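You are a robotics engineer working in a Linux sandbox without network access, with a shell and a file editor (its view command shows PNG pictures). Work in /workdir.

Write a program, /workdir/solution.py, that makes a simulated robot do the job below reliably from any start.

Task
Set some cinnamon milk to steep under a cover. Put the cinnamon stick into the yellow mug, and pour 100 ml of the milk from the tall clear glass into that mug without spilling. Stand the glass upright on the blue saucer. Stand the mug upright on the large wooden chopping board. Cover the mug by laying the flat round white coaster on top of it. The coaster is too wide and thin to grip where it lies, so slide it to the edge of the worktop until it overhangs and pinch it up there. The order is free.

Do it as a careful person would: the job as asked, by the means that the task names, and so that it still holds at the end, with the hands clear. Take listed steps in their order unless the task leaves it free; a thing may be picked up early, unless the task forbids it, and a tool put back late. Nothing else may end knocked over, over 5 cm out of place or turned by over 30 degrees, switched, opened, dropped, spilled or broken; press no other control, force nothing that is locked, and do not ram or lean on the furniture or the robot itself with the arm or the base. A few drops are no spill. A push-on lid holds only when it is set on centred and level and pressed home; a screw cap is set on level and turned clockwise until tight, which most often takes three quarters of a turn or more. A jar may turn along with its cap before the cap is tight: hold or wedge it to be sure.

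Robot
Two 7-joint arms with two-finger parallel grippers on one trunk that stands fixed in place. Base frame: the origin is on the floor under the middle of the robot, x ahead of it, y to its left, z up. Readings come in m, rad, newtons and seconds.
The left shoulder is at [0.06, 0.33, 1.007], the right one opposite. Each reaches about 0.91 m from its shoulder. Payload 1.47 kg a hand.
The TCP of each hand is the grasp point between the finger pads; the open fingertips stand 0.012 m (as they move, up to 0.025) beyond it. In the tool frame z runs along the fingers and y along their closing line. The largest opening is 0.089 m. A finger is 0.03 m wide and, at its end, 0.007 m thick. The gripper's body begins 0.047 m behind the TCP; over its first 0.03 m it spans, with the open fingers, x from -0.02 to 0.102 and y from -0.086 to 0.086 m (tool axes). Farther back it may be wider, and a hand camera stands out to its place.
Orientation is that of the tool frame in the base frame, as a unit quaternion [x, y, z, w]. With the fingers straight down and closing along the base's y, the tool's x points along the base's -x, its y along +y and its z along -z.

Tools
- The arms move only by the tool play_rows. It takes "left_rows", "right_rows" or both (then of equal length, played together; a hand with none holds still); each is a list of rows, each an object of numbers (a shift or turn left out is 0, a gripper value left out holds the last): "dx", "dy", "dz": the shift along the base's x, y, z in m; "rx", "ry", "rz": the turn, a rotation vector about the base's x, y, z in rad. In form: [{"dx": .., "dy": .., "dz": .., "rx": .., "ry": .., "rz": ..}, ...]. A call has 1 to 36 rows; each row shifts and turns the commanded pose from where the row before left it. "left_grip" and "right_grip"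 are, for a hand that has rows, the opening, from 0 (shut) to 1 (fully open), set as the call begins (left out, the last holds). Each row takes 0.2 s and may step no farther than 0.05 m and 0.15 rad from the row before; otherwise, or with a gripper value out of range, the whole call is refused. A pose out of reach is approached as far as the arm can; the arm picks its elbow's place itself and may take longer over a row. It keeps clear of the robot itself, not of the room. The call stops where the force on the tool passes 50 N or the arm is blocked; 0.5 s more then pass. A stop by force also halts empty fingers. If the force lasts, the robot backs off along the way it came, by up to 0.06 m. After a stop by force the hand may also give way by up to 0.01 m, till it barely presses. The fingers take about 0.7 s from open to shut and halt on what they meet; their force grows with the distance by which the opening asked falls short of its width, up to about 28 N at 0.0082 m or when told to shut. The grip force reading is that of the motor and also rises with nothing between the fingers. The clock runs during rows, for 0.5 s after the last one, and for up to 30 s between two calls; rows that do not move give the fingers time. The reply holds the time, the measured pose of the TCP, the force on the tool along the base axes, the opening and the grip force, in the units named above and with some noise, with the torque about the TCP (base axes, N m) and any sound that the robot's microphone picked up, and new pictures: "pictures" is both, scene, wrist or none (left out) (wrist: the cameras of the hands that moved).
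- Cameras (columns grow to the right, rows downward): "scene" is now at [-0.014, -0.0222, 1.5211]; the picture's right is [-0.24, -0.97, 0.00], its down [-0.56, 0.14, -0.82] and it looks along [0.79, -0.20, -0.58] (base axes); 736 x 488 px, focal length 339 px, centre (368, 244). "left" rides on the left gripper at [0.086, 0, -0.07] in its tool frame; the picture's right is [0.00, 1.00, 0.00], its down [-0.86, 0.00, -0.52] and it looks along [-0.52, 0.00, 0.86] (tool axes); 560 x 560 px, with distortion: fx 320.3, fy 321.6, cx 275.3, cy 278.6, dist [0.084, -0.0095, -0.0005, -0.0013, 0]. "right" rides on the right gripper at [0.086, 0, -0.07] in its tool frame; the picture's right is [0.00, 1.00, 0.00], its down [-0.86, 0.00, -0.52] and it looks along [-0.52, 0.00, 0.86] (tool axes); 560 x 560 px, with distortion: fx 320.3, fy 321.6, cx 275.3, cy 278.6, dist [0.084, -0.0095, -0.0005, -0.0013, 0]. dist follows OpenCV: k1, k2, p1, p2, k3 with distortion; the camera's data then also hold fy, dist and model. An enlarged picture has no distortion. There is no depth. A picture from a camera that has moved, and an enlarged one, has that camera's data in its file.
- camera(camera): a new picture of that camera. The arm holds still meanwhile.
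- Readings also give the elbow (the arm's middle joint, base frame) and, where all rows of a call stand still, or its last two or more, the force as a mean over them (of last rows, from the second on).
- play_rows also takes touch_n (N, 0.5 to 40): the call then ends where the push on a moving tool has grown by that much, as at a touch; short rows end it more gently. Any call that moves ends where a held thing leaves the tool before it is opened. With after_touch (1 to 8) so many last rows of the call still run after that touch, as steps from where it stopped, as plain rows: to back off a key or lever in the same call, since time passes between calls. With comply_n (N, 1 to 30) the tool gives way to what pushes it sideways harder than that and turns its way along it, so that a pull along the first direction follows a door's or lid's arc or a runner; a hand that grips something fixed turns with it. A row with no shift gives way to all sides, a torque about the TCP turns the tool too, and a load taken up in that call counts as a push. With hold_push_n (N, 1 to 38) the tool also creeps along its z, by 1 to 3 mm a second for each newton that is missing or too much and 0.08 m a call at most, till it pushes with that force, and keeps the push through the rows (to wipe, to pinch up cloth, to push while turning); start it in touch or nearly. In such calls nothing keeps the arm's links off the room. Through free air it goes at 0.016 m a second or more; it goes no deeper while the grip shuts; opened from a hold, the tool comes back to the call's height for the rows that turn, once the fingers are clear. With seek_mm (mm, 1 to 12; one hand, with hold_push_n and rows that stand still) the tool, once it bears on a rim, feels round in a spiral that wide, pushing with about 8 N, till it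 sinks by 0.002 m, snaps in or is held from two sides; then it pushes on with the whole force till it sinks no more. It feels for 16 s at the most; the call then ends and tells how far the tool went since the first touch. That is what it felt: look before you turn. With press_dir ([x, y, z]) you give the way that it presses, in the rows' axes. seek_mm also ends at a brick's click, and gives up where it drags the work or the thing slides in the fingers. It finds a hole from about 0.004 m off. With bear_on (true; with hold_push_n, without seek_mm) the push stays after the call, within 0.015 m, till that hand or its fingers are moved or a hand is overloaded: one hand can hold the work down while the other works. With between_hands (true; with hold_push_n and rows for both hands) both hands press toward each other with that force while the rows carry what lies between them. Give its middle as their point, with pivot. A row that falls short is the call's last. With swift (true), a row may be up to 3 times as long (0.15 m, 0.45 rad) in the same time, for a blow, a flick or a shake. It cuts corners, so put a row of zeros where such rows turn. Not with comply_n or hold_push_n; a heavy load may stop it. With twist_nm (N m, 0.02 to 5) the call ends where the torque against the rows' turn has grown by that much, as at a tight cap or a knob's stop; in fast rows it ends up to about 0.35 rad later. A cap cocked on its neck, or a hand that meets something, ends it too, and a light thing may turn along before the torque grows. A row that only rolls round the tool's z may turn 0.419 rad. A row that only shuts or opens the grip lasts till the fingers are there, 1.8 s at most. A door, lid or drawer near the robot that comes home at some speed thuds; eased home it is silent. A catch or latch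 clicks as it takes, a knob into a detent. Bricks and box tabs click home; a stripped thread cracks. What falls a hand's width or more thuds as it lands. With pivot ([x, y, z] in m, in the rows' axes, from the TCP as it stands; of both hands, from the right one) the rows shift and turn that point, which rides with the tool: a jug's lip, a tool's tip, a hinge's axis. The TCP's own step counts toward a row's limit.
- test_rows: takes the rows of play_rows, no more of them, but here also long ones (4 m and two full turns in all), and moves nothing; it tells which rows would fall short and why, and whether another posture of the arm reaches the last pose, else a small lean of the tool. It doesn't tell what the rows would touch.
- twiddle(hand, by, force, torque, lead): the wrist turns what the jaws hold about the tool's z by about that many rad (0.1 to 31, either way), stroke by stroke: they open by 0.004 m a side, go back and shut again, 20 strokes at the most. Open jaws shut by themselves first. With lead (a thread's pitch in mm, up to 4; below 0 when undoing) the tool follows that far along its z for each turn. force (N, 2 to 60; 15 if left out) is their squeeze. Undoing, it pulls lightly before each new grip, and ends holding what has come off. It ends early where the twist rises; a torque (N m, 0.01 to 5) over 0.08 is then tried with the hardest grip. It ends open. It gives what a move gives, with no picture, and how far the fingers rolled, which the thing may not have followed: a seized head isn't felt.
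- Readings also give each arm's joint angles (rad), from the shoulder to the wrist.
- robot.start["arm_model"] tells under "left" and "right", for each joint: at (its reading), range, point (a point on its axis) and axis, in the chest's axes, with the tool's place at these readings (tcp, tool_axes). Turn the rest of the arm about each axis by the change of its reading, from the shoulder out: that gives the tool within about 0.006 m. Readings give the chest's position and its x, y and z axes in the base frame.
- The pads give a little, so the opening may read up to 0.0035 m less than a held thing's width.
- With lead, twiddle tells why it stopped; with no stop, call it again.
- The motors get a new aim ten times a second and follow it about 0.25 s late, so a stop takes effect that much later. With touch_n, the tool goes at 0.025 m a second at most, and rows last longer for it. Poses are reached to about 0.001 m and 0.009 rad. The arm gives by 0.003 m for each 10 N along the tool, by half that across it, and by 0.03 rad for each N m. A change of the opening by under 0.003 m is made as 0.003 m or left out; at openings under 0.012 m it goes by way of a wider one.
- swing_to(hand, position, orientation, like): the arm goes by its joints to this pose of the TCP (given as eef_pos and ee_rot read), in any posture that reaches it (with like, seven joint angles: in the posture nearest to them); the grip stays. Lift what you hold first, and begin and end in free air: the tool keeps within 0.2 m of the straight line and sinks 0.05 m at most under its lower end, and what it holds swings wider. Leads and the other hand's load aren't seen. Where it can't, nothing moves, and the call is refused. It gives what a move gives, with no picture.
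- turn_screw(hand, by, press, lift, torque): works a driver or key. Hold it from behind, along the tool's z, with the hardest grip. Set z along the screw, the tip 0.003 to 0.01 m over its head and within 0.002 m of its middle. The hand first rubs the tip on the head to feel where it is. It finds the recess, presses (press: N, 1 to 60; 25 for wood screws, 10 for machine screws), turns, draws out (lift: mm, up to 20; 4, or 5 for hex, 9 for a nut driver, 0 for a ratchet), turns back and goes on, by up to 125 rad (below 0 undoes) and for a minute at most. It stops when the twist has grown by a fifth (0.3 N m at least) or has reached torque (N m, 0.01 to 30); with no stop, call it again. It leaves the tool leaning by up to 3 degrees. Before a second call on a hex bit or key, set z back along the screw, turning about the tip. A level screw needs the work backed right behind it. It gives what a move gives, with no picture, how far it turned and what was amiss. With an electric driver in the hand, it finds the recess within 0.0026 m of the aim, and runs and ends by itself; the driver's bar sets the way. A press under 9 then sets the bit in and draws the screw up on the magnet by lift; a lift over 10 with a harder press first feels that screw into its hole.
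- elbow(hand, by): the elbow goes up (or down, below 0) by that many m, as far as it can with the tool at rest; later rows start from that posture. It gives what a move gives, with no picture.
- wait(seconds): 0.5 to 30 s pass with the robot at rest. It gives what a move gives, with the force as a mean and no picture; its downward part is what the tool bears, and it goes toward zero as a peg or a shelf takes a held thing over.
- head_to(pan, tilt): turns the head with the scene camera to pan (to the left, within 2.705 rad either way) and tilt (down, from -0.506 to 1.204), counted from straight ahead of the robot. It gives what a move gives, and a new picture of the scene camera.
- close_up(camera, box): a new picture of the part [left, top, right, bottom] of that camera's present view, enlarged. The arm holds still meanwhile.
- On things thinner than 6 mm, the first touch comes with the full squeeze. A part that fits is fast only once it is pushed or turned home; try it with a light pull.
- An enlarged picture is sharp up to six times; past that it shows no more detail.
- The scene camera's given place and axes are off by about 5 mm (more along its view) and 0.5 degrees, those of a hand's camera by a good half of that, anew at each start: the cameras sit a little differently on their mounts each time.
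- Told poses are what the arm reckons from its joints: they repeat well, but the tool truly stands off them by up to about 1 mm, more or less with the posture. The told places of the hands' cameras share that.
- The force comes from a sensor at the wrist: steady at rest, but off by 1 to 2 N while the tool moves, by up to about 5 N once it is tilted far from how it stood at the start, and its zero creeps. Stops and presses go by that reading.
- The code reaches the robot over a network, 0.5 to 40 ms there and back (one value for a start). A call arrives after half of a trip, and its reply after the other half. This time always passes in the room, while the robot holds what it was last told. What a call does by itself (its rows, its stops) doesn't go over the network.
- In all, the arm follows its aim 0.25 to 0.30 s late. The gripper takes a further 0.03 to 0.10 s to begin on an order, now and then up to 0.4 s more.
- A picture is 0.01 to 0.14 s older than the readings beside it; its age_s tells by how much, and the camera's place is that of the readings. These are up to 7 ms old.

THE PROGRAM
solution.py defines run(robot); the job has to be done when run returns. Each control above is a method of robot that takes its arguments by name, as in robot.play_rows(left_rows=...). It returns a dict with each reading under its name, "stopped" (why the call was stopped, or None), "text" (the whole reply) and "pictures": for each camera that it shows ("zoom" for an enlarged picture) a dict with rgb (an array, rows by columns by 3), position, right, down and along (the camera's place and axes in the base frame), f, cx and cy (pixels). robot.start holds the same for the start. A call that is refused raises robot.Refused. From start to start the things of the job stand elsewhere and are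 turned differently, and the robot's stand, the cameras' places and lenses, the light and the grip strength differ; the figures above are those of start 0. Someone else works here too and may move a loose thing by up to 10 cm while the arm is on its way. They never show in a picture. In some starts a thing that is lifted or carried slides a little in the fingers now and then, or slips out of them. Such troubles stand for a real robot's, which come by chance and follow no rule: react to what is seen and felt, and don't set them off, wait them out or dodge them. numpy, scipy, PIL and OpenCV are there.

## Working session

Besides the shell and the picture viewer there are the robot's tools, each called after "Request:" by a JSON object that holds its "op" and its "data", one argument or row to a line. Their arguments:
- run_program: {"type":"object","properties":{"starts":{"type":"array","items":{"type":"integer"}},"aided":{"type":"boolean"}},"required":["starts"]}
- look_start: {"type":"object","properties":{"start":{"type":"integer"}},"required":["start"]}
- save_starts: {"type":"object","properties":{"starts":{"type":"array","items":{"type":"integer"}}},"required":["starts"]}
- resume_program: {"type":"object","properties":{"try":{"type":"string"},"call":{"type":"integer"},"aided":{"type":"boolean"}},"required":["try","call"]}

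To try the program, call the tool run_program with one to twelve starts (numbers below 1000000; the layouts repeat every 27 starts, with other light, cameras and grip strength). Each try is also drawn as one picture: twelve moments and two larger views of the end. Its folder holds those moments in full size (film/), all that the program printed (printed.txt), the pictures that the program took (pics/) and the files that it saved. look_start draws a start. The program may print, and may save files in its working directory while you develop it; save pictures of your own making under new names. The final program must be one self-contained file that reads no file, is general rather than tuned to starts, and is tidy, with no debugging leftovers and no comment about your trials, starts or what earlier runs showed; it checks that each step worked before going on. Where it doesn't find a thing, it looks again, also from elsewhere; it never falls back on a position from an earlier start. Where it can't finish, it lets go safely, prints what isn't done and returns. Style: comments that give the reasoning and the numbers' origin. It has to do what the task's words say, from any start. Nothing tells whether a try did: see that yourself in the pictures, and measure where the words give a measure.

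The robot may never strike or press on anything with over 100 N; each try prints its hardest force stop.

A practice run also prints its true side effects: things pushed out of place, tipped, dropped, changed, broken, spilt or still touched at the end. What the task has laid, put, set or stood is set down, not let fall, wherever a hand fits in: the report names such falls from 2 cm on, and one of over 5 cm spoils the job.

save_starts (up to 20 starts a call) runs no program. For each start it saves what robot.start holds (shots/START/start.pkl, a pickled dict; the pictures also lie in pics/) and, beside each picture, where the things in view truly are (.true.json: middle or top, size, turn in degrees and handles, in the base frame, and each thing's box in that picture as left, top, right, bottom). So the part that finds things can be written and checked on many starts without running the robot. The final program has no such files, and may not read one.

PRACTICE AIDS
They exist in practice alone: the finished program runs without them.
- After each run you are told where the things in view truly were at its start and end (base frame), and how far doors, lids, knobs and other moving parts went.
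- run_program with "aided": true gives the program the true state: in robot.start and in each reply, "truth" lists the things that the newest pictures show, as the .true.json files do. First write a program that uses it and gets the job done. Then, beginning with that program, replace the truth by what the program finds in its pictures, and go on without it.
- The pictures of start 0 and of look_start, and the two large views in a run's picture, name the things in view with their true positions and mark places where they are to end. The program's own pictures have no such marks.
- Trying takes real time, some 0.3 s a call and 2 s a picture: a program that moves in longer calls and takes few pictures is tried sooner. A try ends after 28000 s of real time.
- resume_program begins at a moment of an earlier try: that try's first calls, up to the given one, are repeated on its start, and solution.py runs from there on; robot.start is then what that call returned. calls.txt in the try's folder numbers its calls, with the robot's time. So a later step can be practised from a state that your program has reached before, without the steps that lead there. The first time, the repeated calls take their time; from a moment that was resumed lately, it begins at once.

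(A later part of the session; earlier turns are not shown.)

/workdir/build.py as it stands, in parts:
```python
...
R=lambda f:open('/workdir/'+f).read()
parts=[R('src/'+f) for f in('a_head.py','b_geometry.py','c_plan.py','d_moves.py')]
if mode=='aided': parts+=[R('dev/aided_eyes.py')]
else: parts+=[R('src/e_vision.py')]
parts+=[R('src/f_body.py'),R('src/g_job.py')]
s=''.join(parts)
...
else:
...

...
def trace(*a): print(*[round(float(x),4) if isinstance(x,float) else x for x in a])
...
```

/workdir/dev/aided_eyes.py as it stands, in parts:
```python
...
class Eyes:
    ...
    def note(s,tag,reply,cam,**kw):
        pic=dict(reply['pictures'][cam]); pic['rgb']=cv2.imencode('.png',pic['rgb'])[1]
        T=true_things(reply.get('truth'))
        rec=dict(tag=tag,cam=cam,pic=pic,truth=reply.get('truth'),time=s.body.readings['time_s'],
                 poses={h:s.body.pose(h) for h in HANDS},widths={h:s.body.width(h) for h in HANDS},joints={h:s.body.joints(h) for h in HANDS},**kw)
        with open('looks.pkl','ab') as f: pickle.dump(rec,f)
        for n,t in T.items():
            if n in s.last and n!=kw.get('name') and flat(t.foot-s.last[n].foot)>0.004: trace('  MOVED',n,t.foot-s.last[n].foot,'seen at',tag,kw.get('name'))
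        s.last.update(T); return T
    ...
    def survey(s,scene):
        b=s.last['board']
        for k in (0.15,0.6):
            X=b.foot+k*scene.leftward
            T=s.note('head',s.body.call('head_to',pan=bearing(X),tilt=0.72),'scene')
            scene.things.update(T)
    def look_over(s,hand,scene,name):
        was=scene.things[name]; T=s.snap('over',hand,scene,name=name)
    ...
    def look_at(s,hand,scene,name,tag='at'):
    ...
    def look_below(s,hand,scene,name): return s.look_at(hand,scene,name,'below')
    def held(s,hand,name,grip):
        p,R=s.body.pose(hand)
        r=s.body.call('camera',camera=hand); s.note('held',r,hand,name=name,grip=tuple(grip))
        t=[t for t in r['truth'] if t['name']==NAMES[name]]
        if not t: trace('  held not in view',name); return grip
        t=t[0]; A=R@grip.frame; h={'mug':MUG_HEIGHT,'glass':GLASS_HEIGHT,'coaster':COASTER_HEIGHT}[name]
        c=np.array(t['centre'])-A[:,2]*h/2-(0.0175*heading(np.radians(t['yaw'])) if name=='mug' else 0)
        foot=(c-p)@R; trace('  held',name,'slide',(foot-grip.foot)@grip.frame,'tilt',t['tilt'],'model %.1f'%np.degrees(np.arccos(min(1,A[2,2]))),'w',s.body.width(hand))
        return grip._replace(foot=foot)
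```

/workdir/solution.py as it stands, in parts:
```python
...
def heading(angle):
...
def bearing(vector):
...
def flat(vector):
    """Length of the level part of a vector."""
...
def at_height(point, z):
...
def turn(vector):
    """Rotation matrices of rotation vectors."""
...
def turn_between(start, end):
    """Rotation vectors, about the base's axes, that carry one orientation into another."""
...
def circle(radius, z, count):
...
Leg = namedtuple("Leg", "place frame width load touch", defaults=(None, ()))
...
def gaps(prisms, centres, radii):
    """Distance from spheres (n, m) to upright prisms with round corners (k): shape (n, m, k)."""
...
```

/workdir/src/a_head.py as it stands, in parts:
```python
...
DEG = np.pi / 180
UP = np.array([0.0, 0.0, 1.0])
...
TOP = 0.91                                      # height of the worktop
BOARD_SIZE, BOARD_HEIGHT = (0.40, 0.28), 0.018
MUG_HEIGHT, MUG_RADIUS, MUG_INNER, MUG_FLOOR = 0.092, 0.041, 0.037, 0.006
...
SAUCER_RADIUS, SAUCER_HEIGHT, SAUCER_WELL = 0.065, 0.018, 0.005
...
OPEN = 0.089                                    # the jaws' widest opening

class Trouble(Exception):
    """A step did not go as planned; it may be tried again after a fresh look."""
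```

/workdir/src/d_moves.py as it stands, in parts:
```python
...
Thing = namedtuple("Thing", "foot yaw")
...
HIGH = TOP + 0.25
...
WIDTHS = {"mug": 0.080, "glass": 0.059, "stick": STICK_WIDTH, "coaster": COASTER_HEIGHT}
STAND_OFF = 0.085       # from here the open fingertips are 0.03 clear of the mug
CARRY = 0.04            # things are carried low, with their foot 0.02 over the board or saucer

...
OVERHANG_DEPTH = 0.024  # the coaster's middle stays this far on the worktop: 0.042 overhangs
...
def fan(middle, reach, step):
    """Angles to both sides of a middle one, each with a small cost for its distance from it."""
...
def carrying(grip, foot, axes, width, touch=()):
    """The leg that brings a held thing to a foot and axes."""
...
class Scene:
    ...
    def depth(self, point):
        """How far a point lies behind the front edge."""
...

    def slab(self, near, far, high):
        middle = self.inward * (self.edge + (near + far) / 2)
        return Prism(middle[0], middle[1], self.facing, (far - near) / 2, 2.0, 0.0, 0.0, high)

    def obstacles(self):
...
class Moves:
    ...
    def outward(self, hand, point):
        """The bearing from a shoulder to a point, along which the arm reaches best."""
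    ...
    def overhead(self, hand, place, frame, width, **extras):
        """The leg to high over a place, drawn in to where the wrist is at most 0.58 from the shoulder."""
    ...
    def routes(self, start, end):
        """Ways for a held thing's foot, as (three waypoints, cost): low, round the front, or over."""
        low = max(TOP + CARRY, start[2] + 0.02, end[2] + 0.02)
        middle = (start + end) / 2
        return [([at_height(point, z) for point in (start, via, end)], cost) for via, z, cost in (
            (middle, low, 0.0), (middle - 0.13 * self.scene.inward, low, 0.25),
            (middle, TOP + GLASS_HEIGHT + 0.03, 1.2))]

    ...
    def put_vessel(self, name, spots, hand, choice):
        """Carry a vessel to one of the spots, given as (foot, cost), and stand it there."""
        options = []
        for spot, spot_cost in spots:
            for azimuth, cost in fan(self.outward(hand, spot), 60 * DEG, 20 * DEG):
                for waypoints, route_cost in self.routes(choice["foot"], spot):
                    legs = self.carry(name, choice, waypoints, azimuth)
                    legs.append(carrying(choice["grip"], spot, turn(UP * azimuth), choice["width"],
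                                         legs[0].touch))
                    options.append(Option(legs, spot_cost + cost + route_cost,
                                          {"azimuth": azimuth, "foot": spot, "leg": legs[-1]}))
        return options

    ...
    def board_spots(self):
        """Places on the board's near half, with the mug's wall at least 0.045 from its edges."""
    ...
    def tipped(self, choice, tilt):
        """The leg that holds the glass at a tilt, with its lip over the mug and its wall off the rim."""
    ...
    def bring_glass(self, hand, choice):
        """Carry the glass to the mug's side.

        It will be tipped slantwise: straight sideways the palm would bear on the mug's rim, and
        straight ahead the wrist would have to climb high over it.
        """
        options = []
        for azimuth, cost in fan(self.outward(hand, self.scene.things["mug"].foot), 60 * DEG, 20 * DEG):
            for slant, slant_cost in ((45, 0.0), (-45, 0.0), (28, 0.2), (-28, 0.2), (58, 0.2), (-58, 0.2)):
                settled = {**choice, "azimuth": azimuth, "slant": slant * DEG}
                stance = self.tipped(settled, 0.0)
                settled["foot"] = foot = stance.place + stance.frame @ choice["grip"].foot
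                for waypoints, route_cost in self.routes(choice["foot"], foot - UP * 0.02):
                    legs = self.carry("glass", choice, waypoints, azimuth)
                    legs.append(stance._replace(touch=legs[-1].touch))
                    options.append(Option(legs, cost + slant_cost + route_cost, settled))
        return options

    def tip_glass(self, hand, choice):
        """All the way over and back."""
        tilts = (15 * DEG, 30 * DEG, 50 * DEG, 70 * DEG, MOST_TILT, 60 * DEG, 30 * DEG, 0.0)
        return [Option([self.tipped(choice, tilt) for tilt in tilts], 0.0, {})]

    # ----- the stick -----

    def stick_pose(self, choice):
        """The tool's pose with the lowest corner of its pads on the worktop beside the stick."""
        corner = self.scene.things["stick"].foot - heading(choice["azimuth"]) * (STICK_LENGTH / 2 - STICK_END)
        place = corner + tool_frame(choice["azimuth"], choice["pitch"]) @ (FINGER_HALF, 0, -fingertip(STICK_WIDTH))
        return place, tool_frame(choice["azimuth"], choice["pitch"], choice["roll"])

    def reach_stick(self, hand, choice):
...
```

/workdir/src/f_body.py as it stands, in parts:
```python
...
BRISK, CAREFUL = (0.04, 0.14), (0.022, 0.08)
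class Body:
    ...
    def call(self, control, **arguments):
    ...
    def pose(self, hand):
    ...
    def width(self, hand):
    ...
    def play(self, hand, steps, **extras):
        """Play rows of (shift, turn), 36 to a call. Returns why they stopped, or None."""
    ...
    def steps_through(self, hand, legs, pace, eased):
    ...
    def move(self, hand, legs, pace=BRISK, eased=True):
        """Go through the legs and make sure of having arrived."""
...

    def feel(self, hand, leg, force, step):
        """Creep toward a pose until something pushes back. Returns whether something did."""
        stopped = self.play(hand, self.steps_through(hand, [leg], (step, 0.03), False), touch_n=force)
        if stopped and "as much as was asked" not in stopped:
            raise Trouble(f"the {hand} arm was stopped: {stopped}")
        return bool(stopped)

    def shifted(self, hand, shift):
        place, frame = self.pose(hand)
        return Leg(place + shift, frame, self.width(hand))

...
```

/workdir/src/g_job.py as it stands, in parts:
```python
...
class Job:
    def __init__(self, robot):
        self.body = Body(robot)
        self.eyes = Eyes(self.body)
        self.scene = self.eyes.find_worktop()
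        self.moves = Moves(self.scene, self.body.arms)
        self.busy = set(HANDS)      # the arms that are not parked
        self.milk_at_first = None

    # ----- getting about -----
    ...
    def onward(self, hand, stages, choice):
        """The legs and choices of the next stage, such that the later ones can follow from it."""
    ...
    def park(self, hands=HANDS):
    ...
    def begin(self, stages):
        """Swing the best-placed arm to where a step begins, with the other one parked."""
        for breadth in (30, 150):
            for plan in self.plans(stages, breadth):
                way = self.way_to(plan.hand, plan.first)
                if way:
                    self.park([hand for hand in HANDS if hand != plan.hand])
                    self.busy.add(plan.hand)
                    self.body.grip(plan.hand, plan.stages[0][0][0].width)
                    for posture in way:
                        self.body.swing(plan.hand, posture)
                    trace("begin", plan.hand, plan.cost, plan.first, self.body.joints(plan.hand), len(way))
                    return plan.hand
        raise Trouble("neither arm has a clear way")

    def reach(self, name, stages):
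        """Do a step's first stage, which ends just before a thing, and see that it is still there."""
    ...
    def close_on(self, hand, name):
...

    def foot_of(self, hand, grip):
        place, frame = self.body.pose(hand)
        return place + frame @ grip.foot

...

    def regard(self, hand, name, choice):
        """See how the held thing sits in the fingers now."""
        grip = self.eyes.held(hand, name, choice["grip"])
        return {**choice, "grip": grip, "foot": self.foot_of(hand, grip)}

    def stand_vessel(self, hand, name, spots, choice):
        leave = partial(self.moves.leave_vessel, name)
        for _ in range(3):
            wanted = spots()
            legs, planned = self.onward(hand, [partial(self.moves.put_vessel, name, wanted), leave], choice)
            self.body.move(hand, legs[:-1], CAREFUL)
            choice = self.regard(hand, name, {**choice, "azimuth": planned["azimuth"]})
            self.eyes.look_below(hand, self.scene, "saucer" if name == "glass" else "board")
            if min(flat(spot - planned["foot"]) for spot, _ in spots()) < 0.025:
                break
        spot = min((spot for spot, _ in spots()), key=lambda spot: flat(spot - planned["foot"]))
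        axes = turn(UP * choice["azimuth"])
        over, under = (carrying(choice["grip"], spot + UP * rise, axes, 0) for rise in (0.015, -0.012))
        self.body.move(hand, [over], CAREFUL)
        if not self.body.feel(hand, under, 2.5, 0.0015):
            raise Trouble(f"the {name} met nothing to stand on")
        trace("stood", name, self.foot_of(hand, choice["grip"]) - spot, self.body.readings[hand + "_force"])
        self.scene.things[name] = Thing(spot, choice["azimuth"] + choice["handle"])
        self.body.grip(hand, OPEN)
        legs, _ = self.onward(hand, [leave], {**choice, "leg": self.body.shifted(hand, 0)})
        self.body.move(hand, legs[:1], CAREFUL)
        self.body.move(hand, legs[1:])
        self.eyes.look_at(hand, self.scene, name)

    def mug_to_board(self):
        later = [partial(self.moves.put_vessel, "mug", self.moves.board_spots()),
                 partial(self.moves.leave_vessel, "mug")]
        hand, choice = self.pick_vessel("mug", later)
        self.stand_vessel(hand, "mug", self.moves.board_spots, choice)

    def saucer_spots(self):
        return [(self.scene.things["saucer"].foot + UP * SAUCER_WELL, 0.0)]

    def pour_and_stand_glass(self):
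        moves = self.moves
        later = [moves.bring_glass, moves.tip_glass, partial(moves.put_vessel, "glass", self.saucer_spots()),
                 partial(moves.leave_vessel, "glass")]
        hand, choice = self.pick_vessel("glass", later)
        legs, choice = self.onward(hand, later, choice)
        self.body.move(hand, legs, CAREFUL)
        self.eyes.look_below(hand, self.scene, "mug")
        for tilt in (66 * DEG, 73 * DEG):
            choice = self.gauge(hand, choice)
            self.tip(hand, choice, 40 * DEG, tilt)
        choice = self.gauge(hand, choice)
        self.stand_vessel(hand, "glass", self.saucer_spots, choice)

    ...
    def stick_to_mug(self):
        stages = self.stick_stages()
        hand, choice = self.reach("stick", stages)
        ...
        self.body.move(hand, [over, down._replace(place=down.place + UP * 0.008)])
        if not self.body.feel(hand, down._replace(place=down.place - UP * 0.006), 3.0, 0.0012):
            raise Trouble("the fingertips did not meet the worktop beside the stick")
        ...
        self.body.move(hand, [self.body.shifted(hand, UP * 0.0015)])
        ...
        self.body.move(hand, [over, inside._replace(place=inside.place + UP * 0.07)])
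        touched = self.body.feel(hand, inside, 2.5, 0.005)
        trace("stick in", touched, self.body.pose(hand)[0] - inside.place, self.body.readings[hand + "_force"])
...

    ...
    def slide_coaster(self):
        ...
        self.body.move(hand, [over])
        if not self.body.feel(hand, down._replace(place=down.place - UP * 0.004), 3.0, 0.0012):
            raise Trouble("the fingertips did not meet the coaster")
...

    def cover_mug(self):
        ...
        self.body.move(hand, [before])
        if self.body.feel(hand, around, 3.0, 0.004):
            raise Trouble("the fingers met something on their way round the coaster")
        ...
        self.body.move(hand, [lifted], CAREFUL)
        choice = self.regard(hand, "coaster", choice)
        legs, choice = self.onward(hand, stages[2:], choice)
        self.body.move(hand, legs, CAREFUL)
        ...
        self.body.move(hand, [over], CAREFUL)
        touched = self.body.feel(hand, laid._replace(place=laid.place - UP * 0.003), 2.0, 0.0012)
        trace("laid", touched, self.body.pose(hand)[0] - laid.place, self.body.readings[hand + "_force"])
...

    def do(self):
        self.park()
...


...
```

Request:
{"op": "run_program", "data": {
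  "starts": [3,7],
  "aided": true
}}

```text
start 3: the program crashed; ended at 135 s after 68 calls; force stops 0; side effects: tall glass tipped; tall glass is still touched; picture: runs/016_start3/film.png
truly, at the start (base frame, m): cinnamon stick middle [0.532, 0.188, 0.915], turned -111.0 degrees; yellow mug middle [0.779, 0.25, 0.956], turned 0.0 degrees; tall glass middle [0.713, 0.637, 0.98], turned -170.0 degrees; saucer middle [0.533, 0.497, 0.919], turned -92.0 degrees; large chopping board top [0.715, -0.035, 0.928], turned 0.0 degrees; coaster middle [0.638, 0.257, 0.913], turned 89.0 degrees
truly, at the end (base frame, m): cinnamon stick middle [0.624, 0.004, 0.977], turned -42.0 degrees; yellow mug middle [0.633, 0.015, 0.976], turned -13.0 degrees; tall glass middle [0.659, 0.087, 1.043], turned 154.0 degrees; saucer middle [0.533, 0.497, 0.919], turned -92.0 degrees; large chopping board top [0.715, -0.035, 0.928], turned 0.0 degrees; coaster middle [0.572, 0.19, 0.913], turned 62.0 degrees; large chopping board middle [0.715, -0.035, 0.919], turned 0.0 degrees
truly, parts that move: island cupboard door turns from 0 (shut) to 105 (open) degrees: 0 at the start, 0 to 0 on the way, 0 at the end; island top drawer slides from 0 (shut) to 430 (open) mm: 0 at the start, 0 to 0 on the way, 0 at the end
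begin left 1.2045 [ 0.5778  0.0141 -0.2012  1.9765 -1.768   0.7931  2.0076] [ 0.33   0.014  0.045  1.977 -1.773  0.794  2.009] 1
grip mug 0.0767 20.1
  MOVED coaster [0.018 0.036 0.   ] seen at held mug
  held mug slide [-0.0004  0.0004 -0.    ] tilt 0 model 0.3 w 0.0767
  held mug slide [ 0.0008 -0.0011  0.    ] tilt 0 model 0.1 w 0.0767
stood mug [0.0006 0.0003 0.0007] [0.7, -2.9, 1.6]
begin left 1.1941 [ 0.2927 -0.0369  0.4024  1.6382 -0.6186  1.7432  1.8529] [ 0.48  -0.035  0.218  1.637 -0.625  1.747  1.855] 1
stick touch [0.0004 0.     0.0004] [-0.5, 0.3, 1.4]
grip stick 0.0116 20.7
  MOVED stick [ 0.089 -0.183  0.184] seen at below mug
stick in False [ 0.0002  0.0005 -0.0003] [-0.1, -1.9, 0.7]
  MOVED stick [ 0.002 -0.005 -0.125] seen at at mug
begin left 1.7375 [-1.9747  0.8146  1.6653  1.977  -0.1363  0.1842 -0.7322] [-1.972  0.82   1.665  1.976 -0.155  0.187 -0.719] 1
grip glass 0.0581 18.5
  held glass slide [0.0003 0.0002 0.0001] tilt 0 model 0.4 w 0.0581
  MOVED glass [-0.055 -0.508 -0.036] seen at below mug
  MOVED coaster [-0.084 -0.103  0.   ] seen at below mug
  held glass slide [-0.0306 -0.0004 -0.0458] tilt 25 model 0.5 w 0.0605
  held glass slide [ 0.0154  0.0002 -0.0082] tilt 50 model 40.2 w 0.0605
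Traceback (most recent call last):
  File "solution.py", line 1216, in run
    Job(robot).do()
    ~~~~~~~~~~~~~^^
  File "solution.py", line 1206, in do
    self.pour_and_stand_glass()
    ~~~~~~~~~~~~~~~~~~~~~~~~~^^
  File "solution.py", line 1092, in pour_and_stand_glass
    self.tip(hand, choice, 40 * DEG, tilt)
    ~~~~~~~~^^^^^^^^^^^^^^^^^^^^^^^^^^^^^^
  File "solution.py", line 1107, in tip
    self.body.move(hand, arc(onset, tilt, 0.7 * DEG), CAREFUL, eased=False)
    ~~~~~~~~~~~~~~^^^^^^^^^^^^^^^^^^^^^^^^^^^^^^^^^^^^^^^^^^^^^^^^^^^^^^^^^
  File "solution.py", line 905, in move
    raise Trouble(f"the {hand} arm fell short")
<run_path>.Trouble: the left arm fell short

start 7: the program ran to its end; ended at 258 s after 129 calls; force stops 0; side effects: none; picture: runs/016_start7/film.png
truly, at the start (base frame, m): cinnamon stick middle [0.503, 0.344, 0.915], turned -55.0 degrees; yellow mug middle [0.779, 0.2, 0.956], turned 0.0 degrees; tall glass middle [0.737, 0.464, 0.98], turned 88.0 degrees; saucer middle [0.58, 0.502, 0.919], turned 3.0 degrees; large chopping board top [0.715, -0.085, 0.928], turned 0.0 degrees; coaster middle [0.554, 0.184, 0.913], turned 144.0 degrees
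truly, at the end (base frame, m): yellow mug middle [0.629, -0.043, 0.974], turned -28.0 degrees; tall glass middle [0.58, 0.502, 0.986], turned 86.0 degrees; saucer middle [0.58, 0.502, 0.919], turned 3.0 degrees; coaster middle [0.613, -0.035, 1.024], turned 117.0 degrees
truly, parts that move: island top drawer slides from 0 (shut) to 430 (open) mm: 0 at the start, 0 to 0 on the way, 0 at the end; island cupboard door turns from 0 (shut) to 105 (open) degrees: 0 at the start, 0 to 0 on the way, 0 at the end
begin left 1.1798 [ 0.7066  0.0528 -0.804   1.9519  1.7907  0.8243 -1.9966] [ 0.628  0.049 -0.724  1.951  1.785  0.819 -1.991] 1
grip mug 0.0781 24.9
  held mug slide [0.0006 0.0008 0.0006] tilt 0 model 0.3 w 0.0781
  held mug slide [-0.0006  0.0007 -0.0025] tilt 1 model 0.1 w 0.0781
stood mug [-0.0001 -0.0003  0.    ] [0.1, 0.6, -0.1]
begin left 1.1644 [ 1.1456 -1.2263 -0.9473  2.1161 -0.4362  1.1834 -0.6509] [ 0.958 -0.997 -0.955  2.133 -0.14   1.108 -0.885] 1
stick touch [ 0.0003  0.001  -0.0001] [-0.2, 0.6, 0.4]
grip stick 0.0116 28.5
  MOVED stick [ 0.122 -0.387  0.183] seen at below mug
stick in False [ 0.0002 -0.0002 -0.0004] [-0.1, 0.5, -0.2]
begin left 1.4948 [-0.6168 -0.0406  0.1728  1.967   1.4476  0.7249 -1.7205] [-0.522 -0.038  0.079  1.967  1.445  0.726 -1.724] 1
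grip glass 0.0568 22.3
  held glass slide [ 0.0005  0.0003 -0.0001] tilt 0 model 0.2 w 0.0568
  MOVED glass [-0.104 -0.405  0.002] seen at below mug
  held glass slide [ 0.0008 -0.0002 -0.0032] tilt 0 model 0.3 w 0.0568
  held glass slide [-0.0002 -0.0006  0.0002] tilt 40 model 40.2 w 0.0568
  held glass slide [-0.0003  0.0003 -0.0003] tilt 66 model 65.9 w 0.0568
  held glass slide [-0.0002 -0.0004  0.0004] tilt 0 model 0.3 w 0.0568
  held glass slide [-0.0007  0.0002 -0.0002] tilt 40 model 39.8 w 0.0568
  held glass slide [-0.0005  0.0001 -0.0004] tilt 73 model 73.4 w 0.0568
  held glass slide [-0.0002  0.0007 -0.0003] tilt 0 model 0.2 w 0.0568
  held glass slide [-0.0002  0.0002  0.0002] tilt 0 model 0.4 w 0.0568
stood glass [-0.0001  0.0005  0.0013] [-0.6, 0.5, -0.5]
begin left 1.3418 [-0.1243 -0.1726  0.3574  1.6577  0.0601  1.6456 -0.0545] [-0.14  -0.182  0.37   1.665  0.065  1.639 -0.056] 1
press [ 0.0002  0.0005 -0.0002] [-0.2, 0.2, 0.4]
drawn None [ 0.0029  0.0006 -0.0002] [3.2, 0.1, 6.4]
  off at coaster [0.002 0.    0.   ]
begin right 1.0442 [ 0.6178  0.041   0.7378  2.0492 -1.7916  1.2454  0.5398] [ 0.394  0.054  0.969  2.046 -1.794  1.262  0.532] 1
grip coaster 0.0072 28.1
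  held coaster slide [-0.0003  0.0001 -0.0005] tilt 0 model 0.3 w 0.0068
  held coaster slide [0.0001 0.0001 0.0001] tilt 0 model 0.3 w 0.0068
laid True [-0.0003  0.0006 -0.0002] [-1.0, -0.4, 1.1]
```

View /workdir/runs/016_start3/film.png

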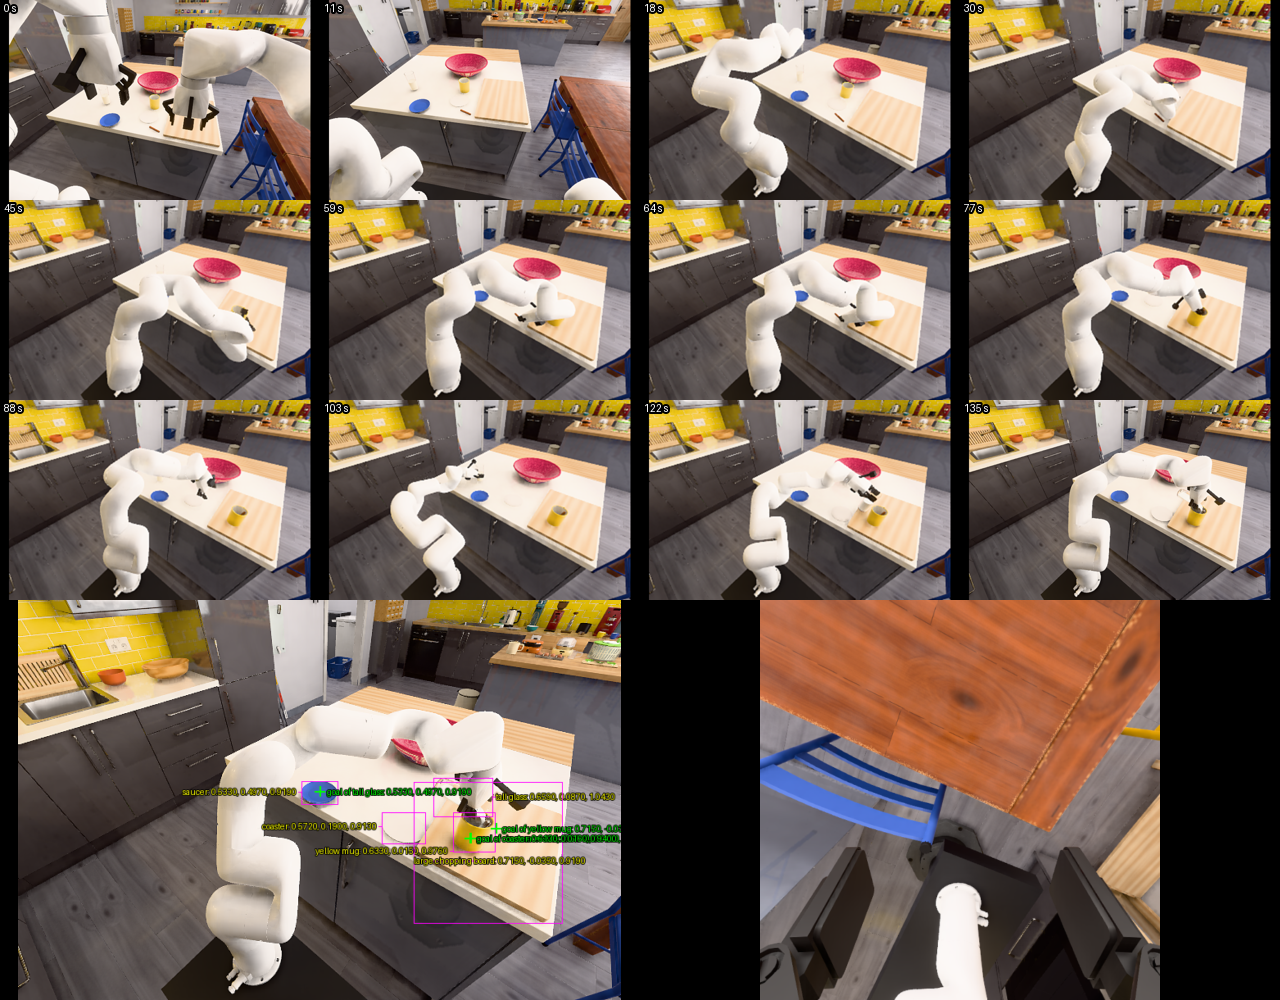

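```bash
cd /workdir; python dev/mont.py v/a.png 5 270 $(ls runs/016_start3/pics/*left.png | tail -n +2)
```

```text
(no output)
```

View /workdir/v/a.png

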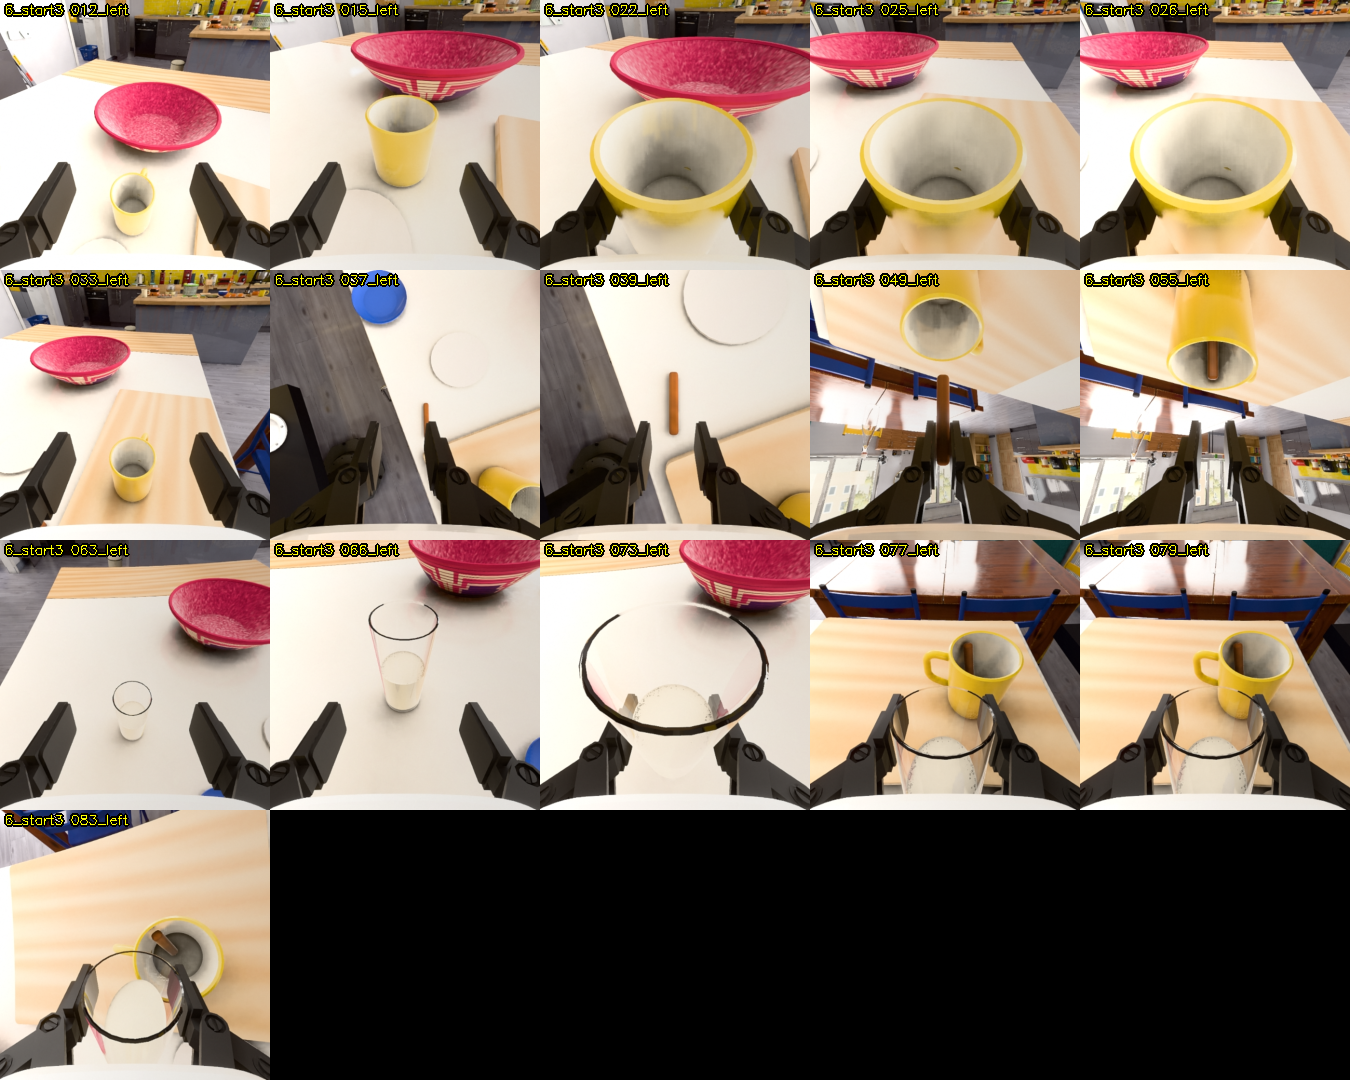

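```bash
cd /workdir; f=($(ls runs/016_start7/pics/*left.png | tail -n +11) $(ls runs/016_start7/pics/*right.png | tail -n +2)); python dev/mont.py v/a.png 6 250 ${f[@]}; sed -n 14,22p runs/016_start7/calls.txt
```

```text
14 26.7 s play_rows
15 27.7 s play_rows
16 29.4 s play_rows
17 30.8 s play_rows
18 30.9 s camera
19 36.1 s play_rows
20 36.2 s camera
21 36.2 s camera
22 37.4 s play_rows
```

View /workdir/v/a.png

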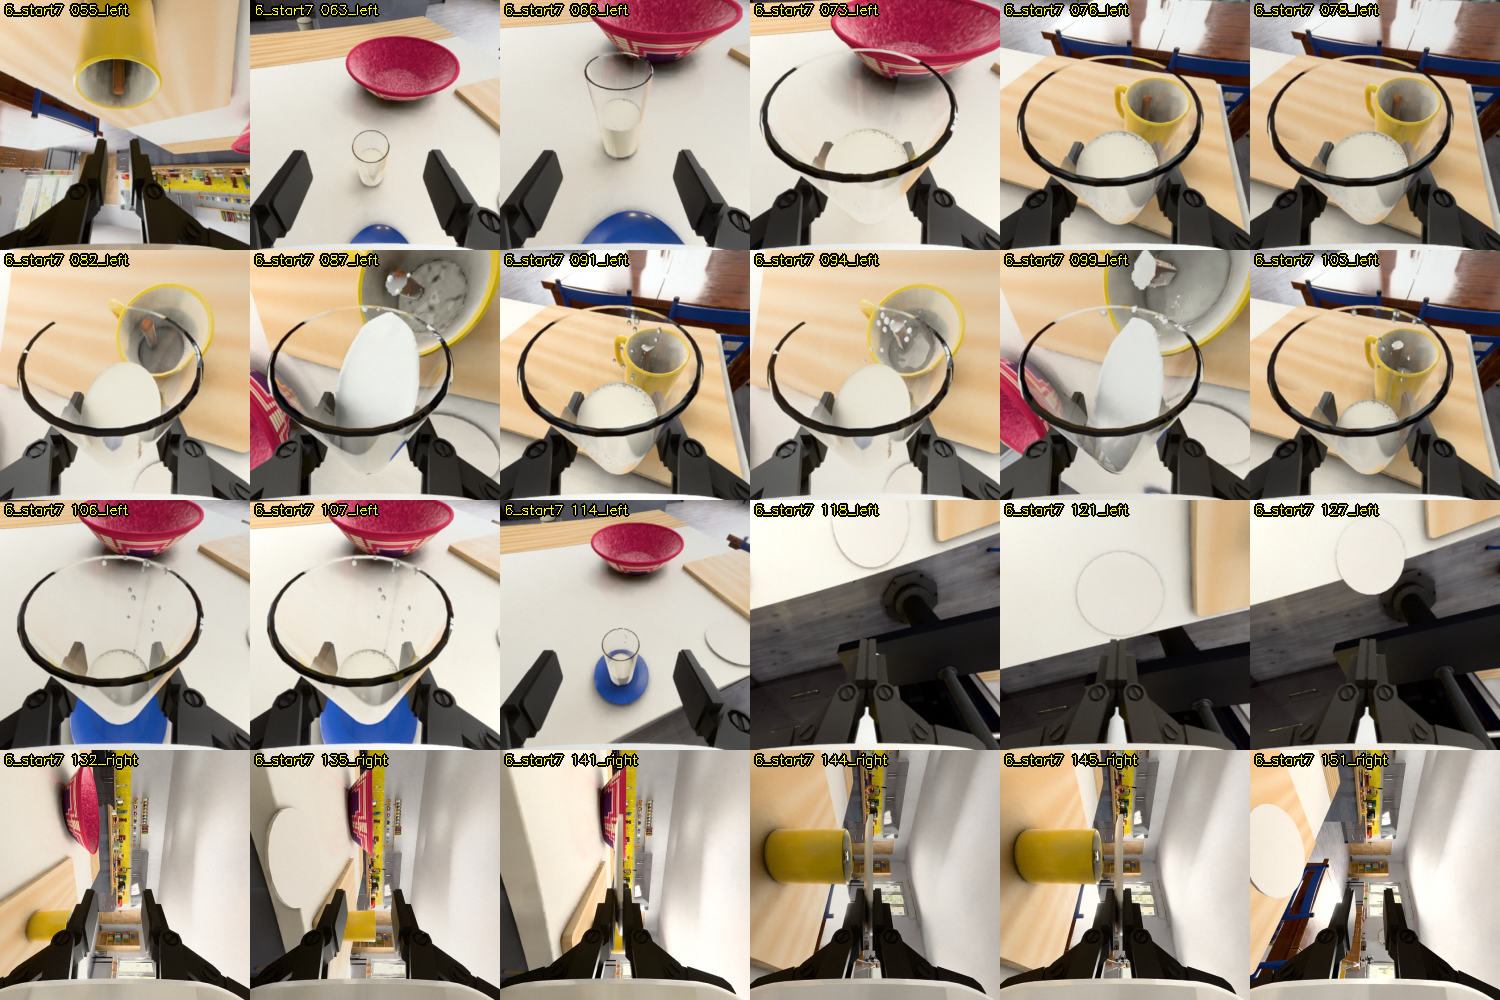

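```bash
cd /workdir/src && python - <<'EOF'
s=open('a_head.py').read()
s=s.replace('''class Trouble(Exception):
    """A step did not go as planned; it may be tried again after a fresh look."""
''','''class Trouble(Exception):
    """A step did not go as planned; it may be tried again after a fresh look."""


class NoWay(Trouble):
    """Neither arm can begin a step as things stand; nothing has been moved."""
''')
open('a_head.py','w').write(s)

s=open('d_moves.py').read()
s=s.replace('CARRY = 0.04            # things are carried low, with their foot 0.02 over the board or saucer','CARRY = 0.035           # vessels are carried low, just over the board and saucer, in case they slip')
s=s.replace('''        low = max(TOP + CARRY, start[2] + 0.02, end[2] + 0.02)
        middle = (start + end) / 2
''','''        low, middle = max(TOP + CARRY, end[2] + 0.017), (start + end) / 2
        if flat(end - start) < 0.025:
            return [([at_height(point, max(start[2], end[2] + 0.01)) for point in (start, middle, end)], 0.0)]
''')
s=s.replace("self.routes(choice[\"foot\"], foot - UP * 0.02)","self.routes(choice[\"foot\"], foot - UP * 0.017)")
s=s.replace('''            for azimuth, cost in fan(self.outward(hand, spot), 60 * DEG, 20 * DEG):
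                for waypoints''','''            for azimuth, cost in fan(self.outward(hand, spot), 60 * DEG, 20 * DEG) + [(choice["azimuth"], 0.0)]:
                for waypoints''')
s=s.replace('''    def slab(self''','''    def on_board(self, point, margin):
        """Whether a point lies over the board, at least a margin from its edges."""
        foot, yaw = self.things["board"]
        offset = np.abs((point - foot) @ turn(UP * yaw))[:2]
        return bool(np.all(offset < np.array(BOARD_SIZE) / 2 - margin))

    def free_spots(self, name, around):
        """Level, free places for a vessel near a point, as (foot, cost)."""
        others = [prism for other, prism in self.obstacles().items()
                  if other in self.things and other not in (name, "board")]
        spots = []
        for offset in np.vstack([np.zeros(3), circle(0.04, 0, 6), circle(0.09, 0, 8), circle(0.16, 0, 8)]):
            point = at_height(around + offset, TOP)
            if self.depth(point) > 0.06 and gaps(others, point[None, None], 0.0).min() > MUG_RADIUS + 0.01:
                if self.on_board(point, MUG_RADIUS):
                    spots.append((point + UP * BOARD_HEIGHT, 10 * flat(offset)))
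                elif not self.on_board(point, -MUG_RADIUS - 0.01):
                    spots.append((point, 10 * flat(offset)))
        return spots[:8]

    def slab(self''')
open('d_moves.py','w').write(s)

s=open('f_body.py').read()
a=s.index('    def feel(');b=s.index('    def shifted(')
s=s[:a]+'''    def feel(self, hand, legs, force, step=0.005):
        """Creep through the legs until the force on the tool changes. Returns whether it did."""
        stopped = self.play(hand, self.steps_through(hand, legs, (step, 0.04), False), touch_n=force)
        if stopped and "as much as was asked" not in stopped:
            raise Trouble(f"the {hand} arm was stopped: {stopped}")
        return bool(stopped)

'''+s[b:]
open('f_body.py','w').write(s)

s=open('g_job.py').read()
s=s.replace('''        self.milk_at_first = None
''','''        self.held = None            # the name of what is held, the hand, and the choices made for it
        self.poured = False
''')
s=s.replace('raise Trouble("neither arm has a clear way")','raise NoWay("neither arm has a clear way")')
a=s.index('    def foot_of(');b=s.index('    # ----- the stick -----')
s=s[:a]+'''    def regard(self, hand, name, choice):
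        """See how the held vessel sits in the fingers now."""
        if abs(self.body.width(hand) - WIDTHS[name]) > 0.006:
            self.held = None
            raise Trouble(f"the {name} has slipped out of the fingers")
        grip = self.eyes.held(hand, name, choice["grip"])
        place, frame = self.body.pose(hand)
        choice = {**choice, "grip": grip, "foot": place + frame @ grip.foot,
                  "azimuth": bearing(frame @ grip.frame[:, 0])}
        self.held = name, hand, choice
        return choice

    def secure(self, hand, name, choice):
        """As regard, but a vessel that has slid far is not taken any further."""
        choice = self.regard(hand, name, choice)
        grip, first = choice["grip"], choice["first grip"]
        if (np.linalg.norm(grip.foot - first.foot) > 0.016
                or np.linalg.norm(turn_between(grip.frame, first.frame)) > 6 * DEG):
            raise Trouble(f"the {name} has slid in the fingers")
        return choice

    # ----- the mug and the glass -----

    def pick_vessel(self, name, later):
        take = partial(self.moves.take_vessel, name)
        hand, choice = self.reach(name, [partial(self.moves.reach_vessel, name), take] + later)
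        (before, around), choice = self.onward(hand, [take] + later, choice)
        self.body.move(hand, [before])
        if self.body.feel(hand, [around], 6.0):
            raise Trouble(f"the fingers met something on their way round the {name}")
        self.body.move(hand, [around])
        self.close_on(hand, name)
        choice = self.regard(hand, name, choice)
        choice["first grip"] = choice["grip"]
        self.body.move(hand, [self.body.shifted(hand, UP * 0.02)], CAREFUL)
        return hand, self.secure(hand, name, choice)

    def convey(self, hand, name, stages, choice, check):
        """Carry a vessel through a stage, all but its last leg, and stop to look at any jolt.

        A vessel that slips lands and drags, which changes the force by about its weight, 3 N.
        """
        for _ in range(6):
            legs, planned = self.onward(hand, stages, choice)
            jolted = self.body.feel(hand, legs[:-1], 2.8)
            trace("convey", name, jolted, self.body.readings["time_s"], self.body.readings[hand + "_force"], self.body.readings[hand + "_finger_force"])
            if not jolted:
                return check(hand, name, planned), planned["foot"]
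            self.body.call("wait", seconds=1.0)
            choice = check(hand, name, choice)
        raise Trouble(f"the {name} keeps meeting something")

    def stand(self, hand, name, spot, choice):
        """Lower the held vessel onto a spot, let go and withdraw."""
        axes = turn(UP * choice["azimuth"])
        over, under = (carrying(choice["grip"], spot + UP * rise, axes, 0) for rise in (0.012, -0.012))
        self.body.feel(hand, [over], 2.8)
        if not self.body.feel(hand, [under], 2.5, 0.0015):
            raise Trouble(f"the {name} met nothing to stand on")
        trace("stood", name, self.body.pose(hand)[0] - under.place - UP * 0.012, self.body.readings[hand + "_force"])
        self.scene.things[name] = Thing(spot, choice["azimuth"] + choice["handle"])
        self.body.grip(hand, OPEN)
        self.held = None
        legs, _ = self.onward(hand, [partial(self.moves.leave_vessel, name)],
                              {**choice, "leg": self.body.shifted(hand, 0)})
        self.body.move(hand, legs[:1], CAREFUL)
        self.body.move(hand, [self.body.shifted(hand, UP * 0.04)])
        self.eyes.look_at(hand, self.scene, name)
        self.body.move(hand, legs[1:])

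    def deliver(self, hand, name, spots, base, choice):
        """Take the held vessel to the best of the spots on a base, which may have been moved meanwhile."""
        for _ in range(3):
            stages = [partial(self.moves.put_vessel, name, spots()), partial(self.moves.leave_vessel, name)]
            choice, aim = self.convey(hand, name, stages, choice, self.secure)
            self.eyes.look_below(hand, self.scene, base)
            spot = min((spot for spot, _ in spots()), key=lambda spot: flat(spot - aim))
            if flat(spot - aim) < 0.02:
                return self.stand(hand, name, spot, choice)
        raise Trouble(f"the {base} does not stay where it is seen")

    def mug_to_board(self):
        later = [partial(self.moves.put_vessel, "mug", self.moves.board_spots()),
                 partial(self.moves.leave_vessel, "mug")]
        hand, choice = self.pick_vessel("mug", later)
        self.deliver(hand, "mug", self.moves.board_spots, "board", choice)

    def saucer_spots(self):
        return [(self.scene.things["saucer"].foot + UP * SAUCER_WELL, 0.0)]

    def glass_stages(self):
        return [partial(self.moves.put_vessel, "glass", self.saucer_spots()), partial(self.moves.leave_vessel, "glass")]

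    def glass_to_saucer(self):
        hand, choice = self.pick_vessel("glass", self.glass_stages())
        self.deliver(hand, "glass", self.saucer_spots, "saucer", choice)

    def pour_milk(self):
        later = [self.moves.bring_glass, self.moves.tip_glass] + self.glass_stages()
        hand, choice = self.pick_vessel("glass", later)
        choice, _ = self.convey(hand, "glass", later, choice, self.secure)
        self.eyes.look_below(hand, self.scene, "mug")
        self.body.move(hand, [self.moves.tipped(choice, 0.0)], CAREFUL)
        last = 0.0
        for tilt in (30, 45, 55, 60, 74, 55, 0):
            step = 3.0 if tilt <= 45 else 1.5 if tilt <= 60 else 0.7
            self.body.move(hand, [self.moves.tipped(choice, angle * DEG) for angle in
                                  np.linspace(last, tilt, int(abs(tilt - last) / step) + 2)[1:]], CAREFUL, eased=False)
            self.body.call("wait", seconds=4 if tilt == 74 else 1)
            self.eyes.held(hand, "glass", choice["grip"])
            last = tilt
        self.poured = True
        self.deliver(hand, "glass", self.saucer_spots, "saucer", self.secure(hand, "glass", choice))

'''+s[b:]
s=s.replace("self.body.feel(hand, down._replace(place=down.place - UP * 0.006),","self.body.feel(hand, [down._replace(place=down.place - UP * 0.006)],")
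s=s.replace("self.body.feel(hand, inside, 2.5, 0.005)","self.body.feel(hand, [inside], 2.5)")
s=s.replace("self.body.feel(hand, down._replace(place=down.place - UP * 0.004),","self.body.feel(hand, [down._replace(place=down.place - UP * 0.004)],")
s=s.replace("self.body.feel(hand, around, 3.0, 0.004)","self.body.feel(hand, [around], 3.0, 0.004)")
s=s.replace("self.body.feel(hand, laid._replace(place=laid.place - UP * 0.003),","self.body.feel(hand, [laid._replace(place=laid.place - UP * 0.003)],")
s=s.replace('''        choice = self.regard(hand, "coaster", choice)
''','''        self.eyes.held(hand, "coaster", choice["grip"])
''')
s=s.replace('''        self.eyes.look_below(hand, self.scene, "mug")
        (over, inside''','''        self.eyes.look_below(hand, self.scene, "mug")
        trace("stick width", self.body.width(hand))
        (over, inside''')
a=s.index('    def do(self)')
s=s[:a]+'''    # ----- the whole -----

    def withdraw(self, hand):
        """Take an empty hand up and away, backing out first if it may be round something."""
        place, frame = self.body.pose(hand)
        if place[2] < HIGH - 0.02:
            back = place - at_height(frame[:, 2], 0) * STAND_OFF
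            self.body.move(hand, [Leg(back, frame, OPEN), self.moves.overhead(hand, back, frame, OPEN)], CAREFUL)

    def recover(self):
        """Put down whatever is held, park, and look at everything afresh."""
        if self.held:
            name, hand, choice = self.held
            choice = self.regard(hand, name, choice)
            stages = [partial(self.moves.put_vessel, name, self.scene.free_spots(name, choice["foot"])),
                      partial(self.moves.leave_vessel, name)]
            choice, spot = self.convey(hand, name, stages, choice, self.regard)
            self.stand(hand, name, spot, choice)
        for hand in self.busy:
            self.body.grip(hand, OPEN)
            self.withdraw(hand)
        self.park()
        self.eyes.survey(self.scene)

    def steps_left(self):
        """The steps that are still to do and may come next, in the order in which they are best done."""
        things, steps = self.scene.things, []
        if not self.scene.on_board(things["mug"].foot, MUG_RADIUS + 0.01):
            steps.append(self.mug_to_board)
        if not self.poured:
            steps.append(self.pour_milk)
        elif flat(things["glass"].foot - things["saucer"].foot) > 0.014:
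            steps.append(self.glass_to_saucer)
        if "stick" in things:
            steps.append(self.stick_to_mug)
        if not steps and flat(things["coaster"].foot - things["mug"].foot) > 0.012:
            overhangs = self.scene.depth(things["coaster"].foot) < OVERHANG_DEPTH + 0.01
            steps.append(self.cover_mug if overhangs or things["coaster"].foot[2] > TOP + 0.05 else self.slide_coaster)
        return steps

    def do(self):
        self.park()
        self.eyes.survey(self.scene)
        for _ in range(14):
            steps = self.steps_left()
            if not steps:
                break
            for step in steps:
                try:
                    trace("STEP", step.__name__, self.body.readings["time_s"])
                    step()
                except NoWay as trouble:
                    print(trouble)
                    continue
                except Trouble as trouble:
                    print(trouble)
                    self.recover()
                break
            else:
                break
        self.park()
        self.eyes.survey(self.scene)


def run(robot):
    Job(robot).do()
'''
open('g_job.py','w').write(s)

s=open('../dev/aided_eyes.py').read()
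s=s.replace("            scene.things.update(T)\n","            if 'stick' in T and T['stick'].foot[2]>TOP+0.025: del T['stick']; scene.things.pop('stick',0)\n            scene.things.update(T)\n")
s=s.replace("if n in s.last and n!=kw.get('name') and","if n in s.last and n!=kw.get('name') and t.foot[2]<TOP+0.002 and s.last[n].foot[2]<TOP+0.002 and")
a=s.index("        c=np.array(t['centre'])-A")
s=s[:a]+'''        c=np.array(t['centre'])-(0.0175*heading(np.radians(t['yaw'])) if name=='mug' else 0)
        model=np.degrees(np.arccos(min(1,A[2,2])))
        if model<15 and abs(t['tilt']-model)>2.5 and name!='coaster':
            ax=c-p; sg=np.sign(ax@A[:,0])*np.sign(ax@A[:,2]); A=turn(R[:,1]*-sg*np.radians(t['tilt']))@turn(UP*bearing(A[:,0])); trace('  TILTED',t['tilt'],sg)
        foot=(c-A[:,2]*h/2-p)@R; d=(foot-grip.foot)@grip.frame
        if np.abs(d).max()>0.002 or abs(t['tilt']-model)>1.5: trace('  held',name,'slide',d,'tilt',t['tilt'],'model %.1f'%model,'w',s.body.width(hand),'t',s.body.readings['time_s'])
        return grip._replace(foot=foot,frame=R.T@A)
'''
open('../dev/aided_eyes.py','w').write(s)
EOF
cd ..; sed -i 's/^def trace(\*a): print(\(.*\))$/def trace(*a):\n    t=" ".join(map(str,[round(float(x),4) if isinstance(x,float) else x for x in a]))\n    open("trace.txt","a").write(t+"\\\\n")/' build.py; python build.py aided; tail -5 solution.py
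```

```text
1330 lines

np.set_printoptions(precision=4,suppress=True,linewidth=170)
def trace(*a):
    t=" ".join(map(str,[round(float(x),4) if isinstance(x,float) else x for x in a]))
    open("trace.txt","a").write(t+"\n")
```

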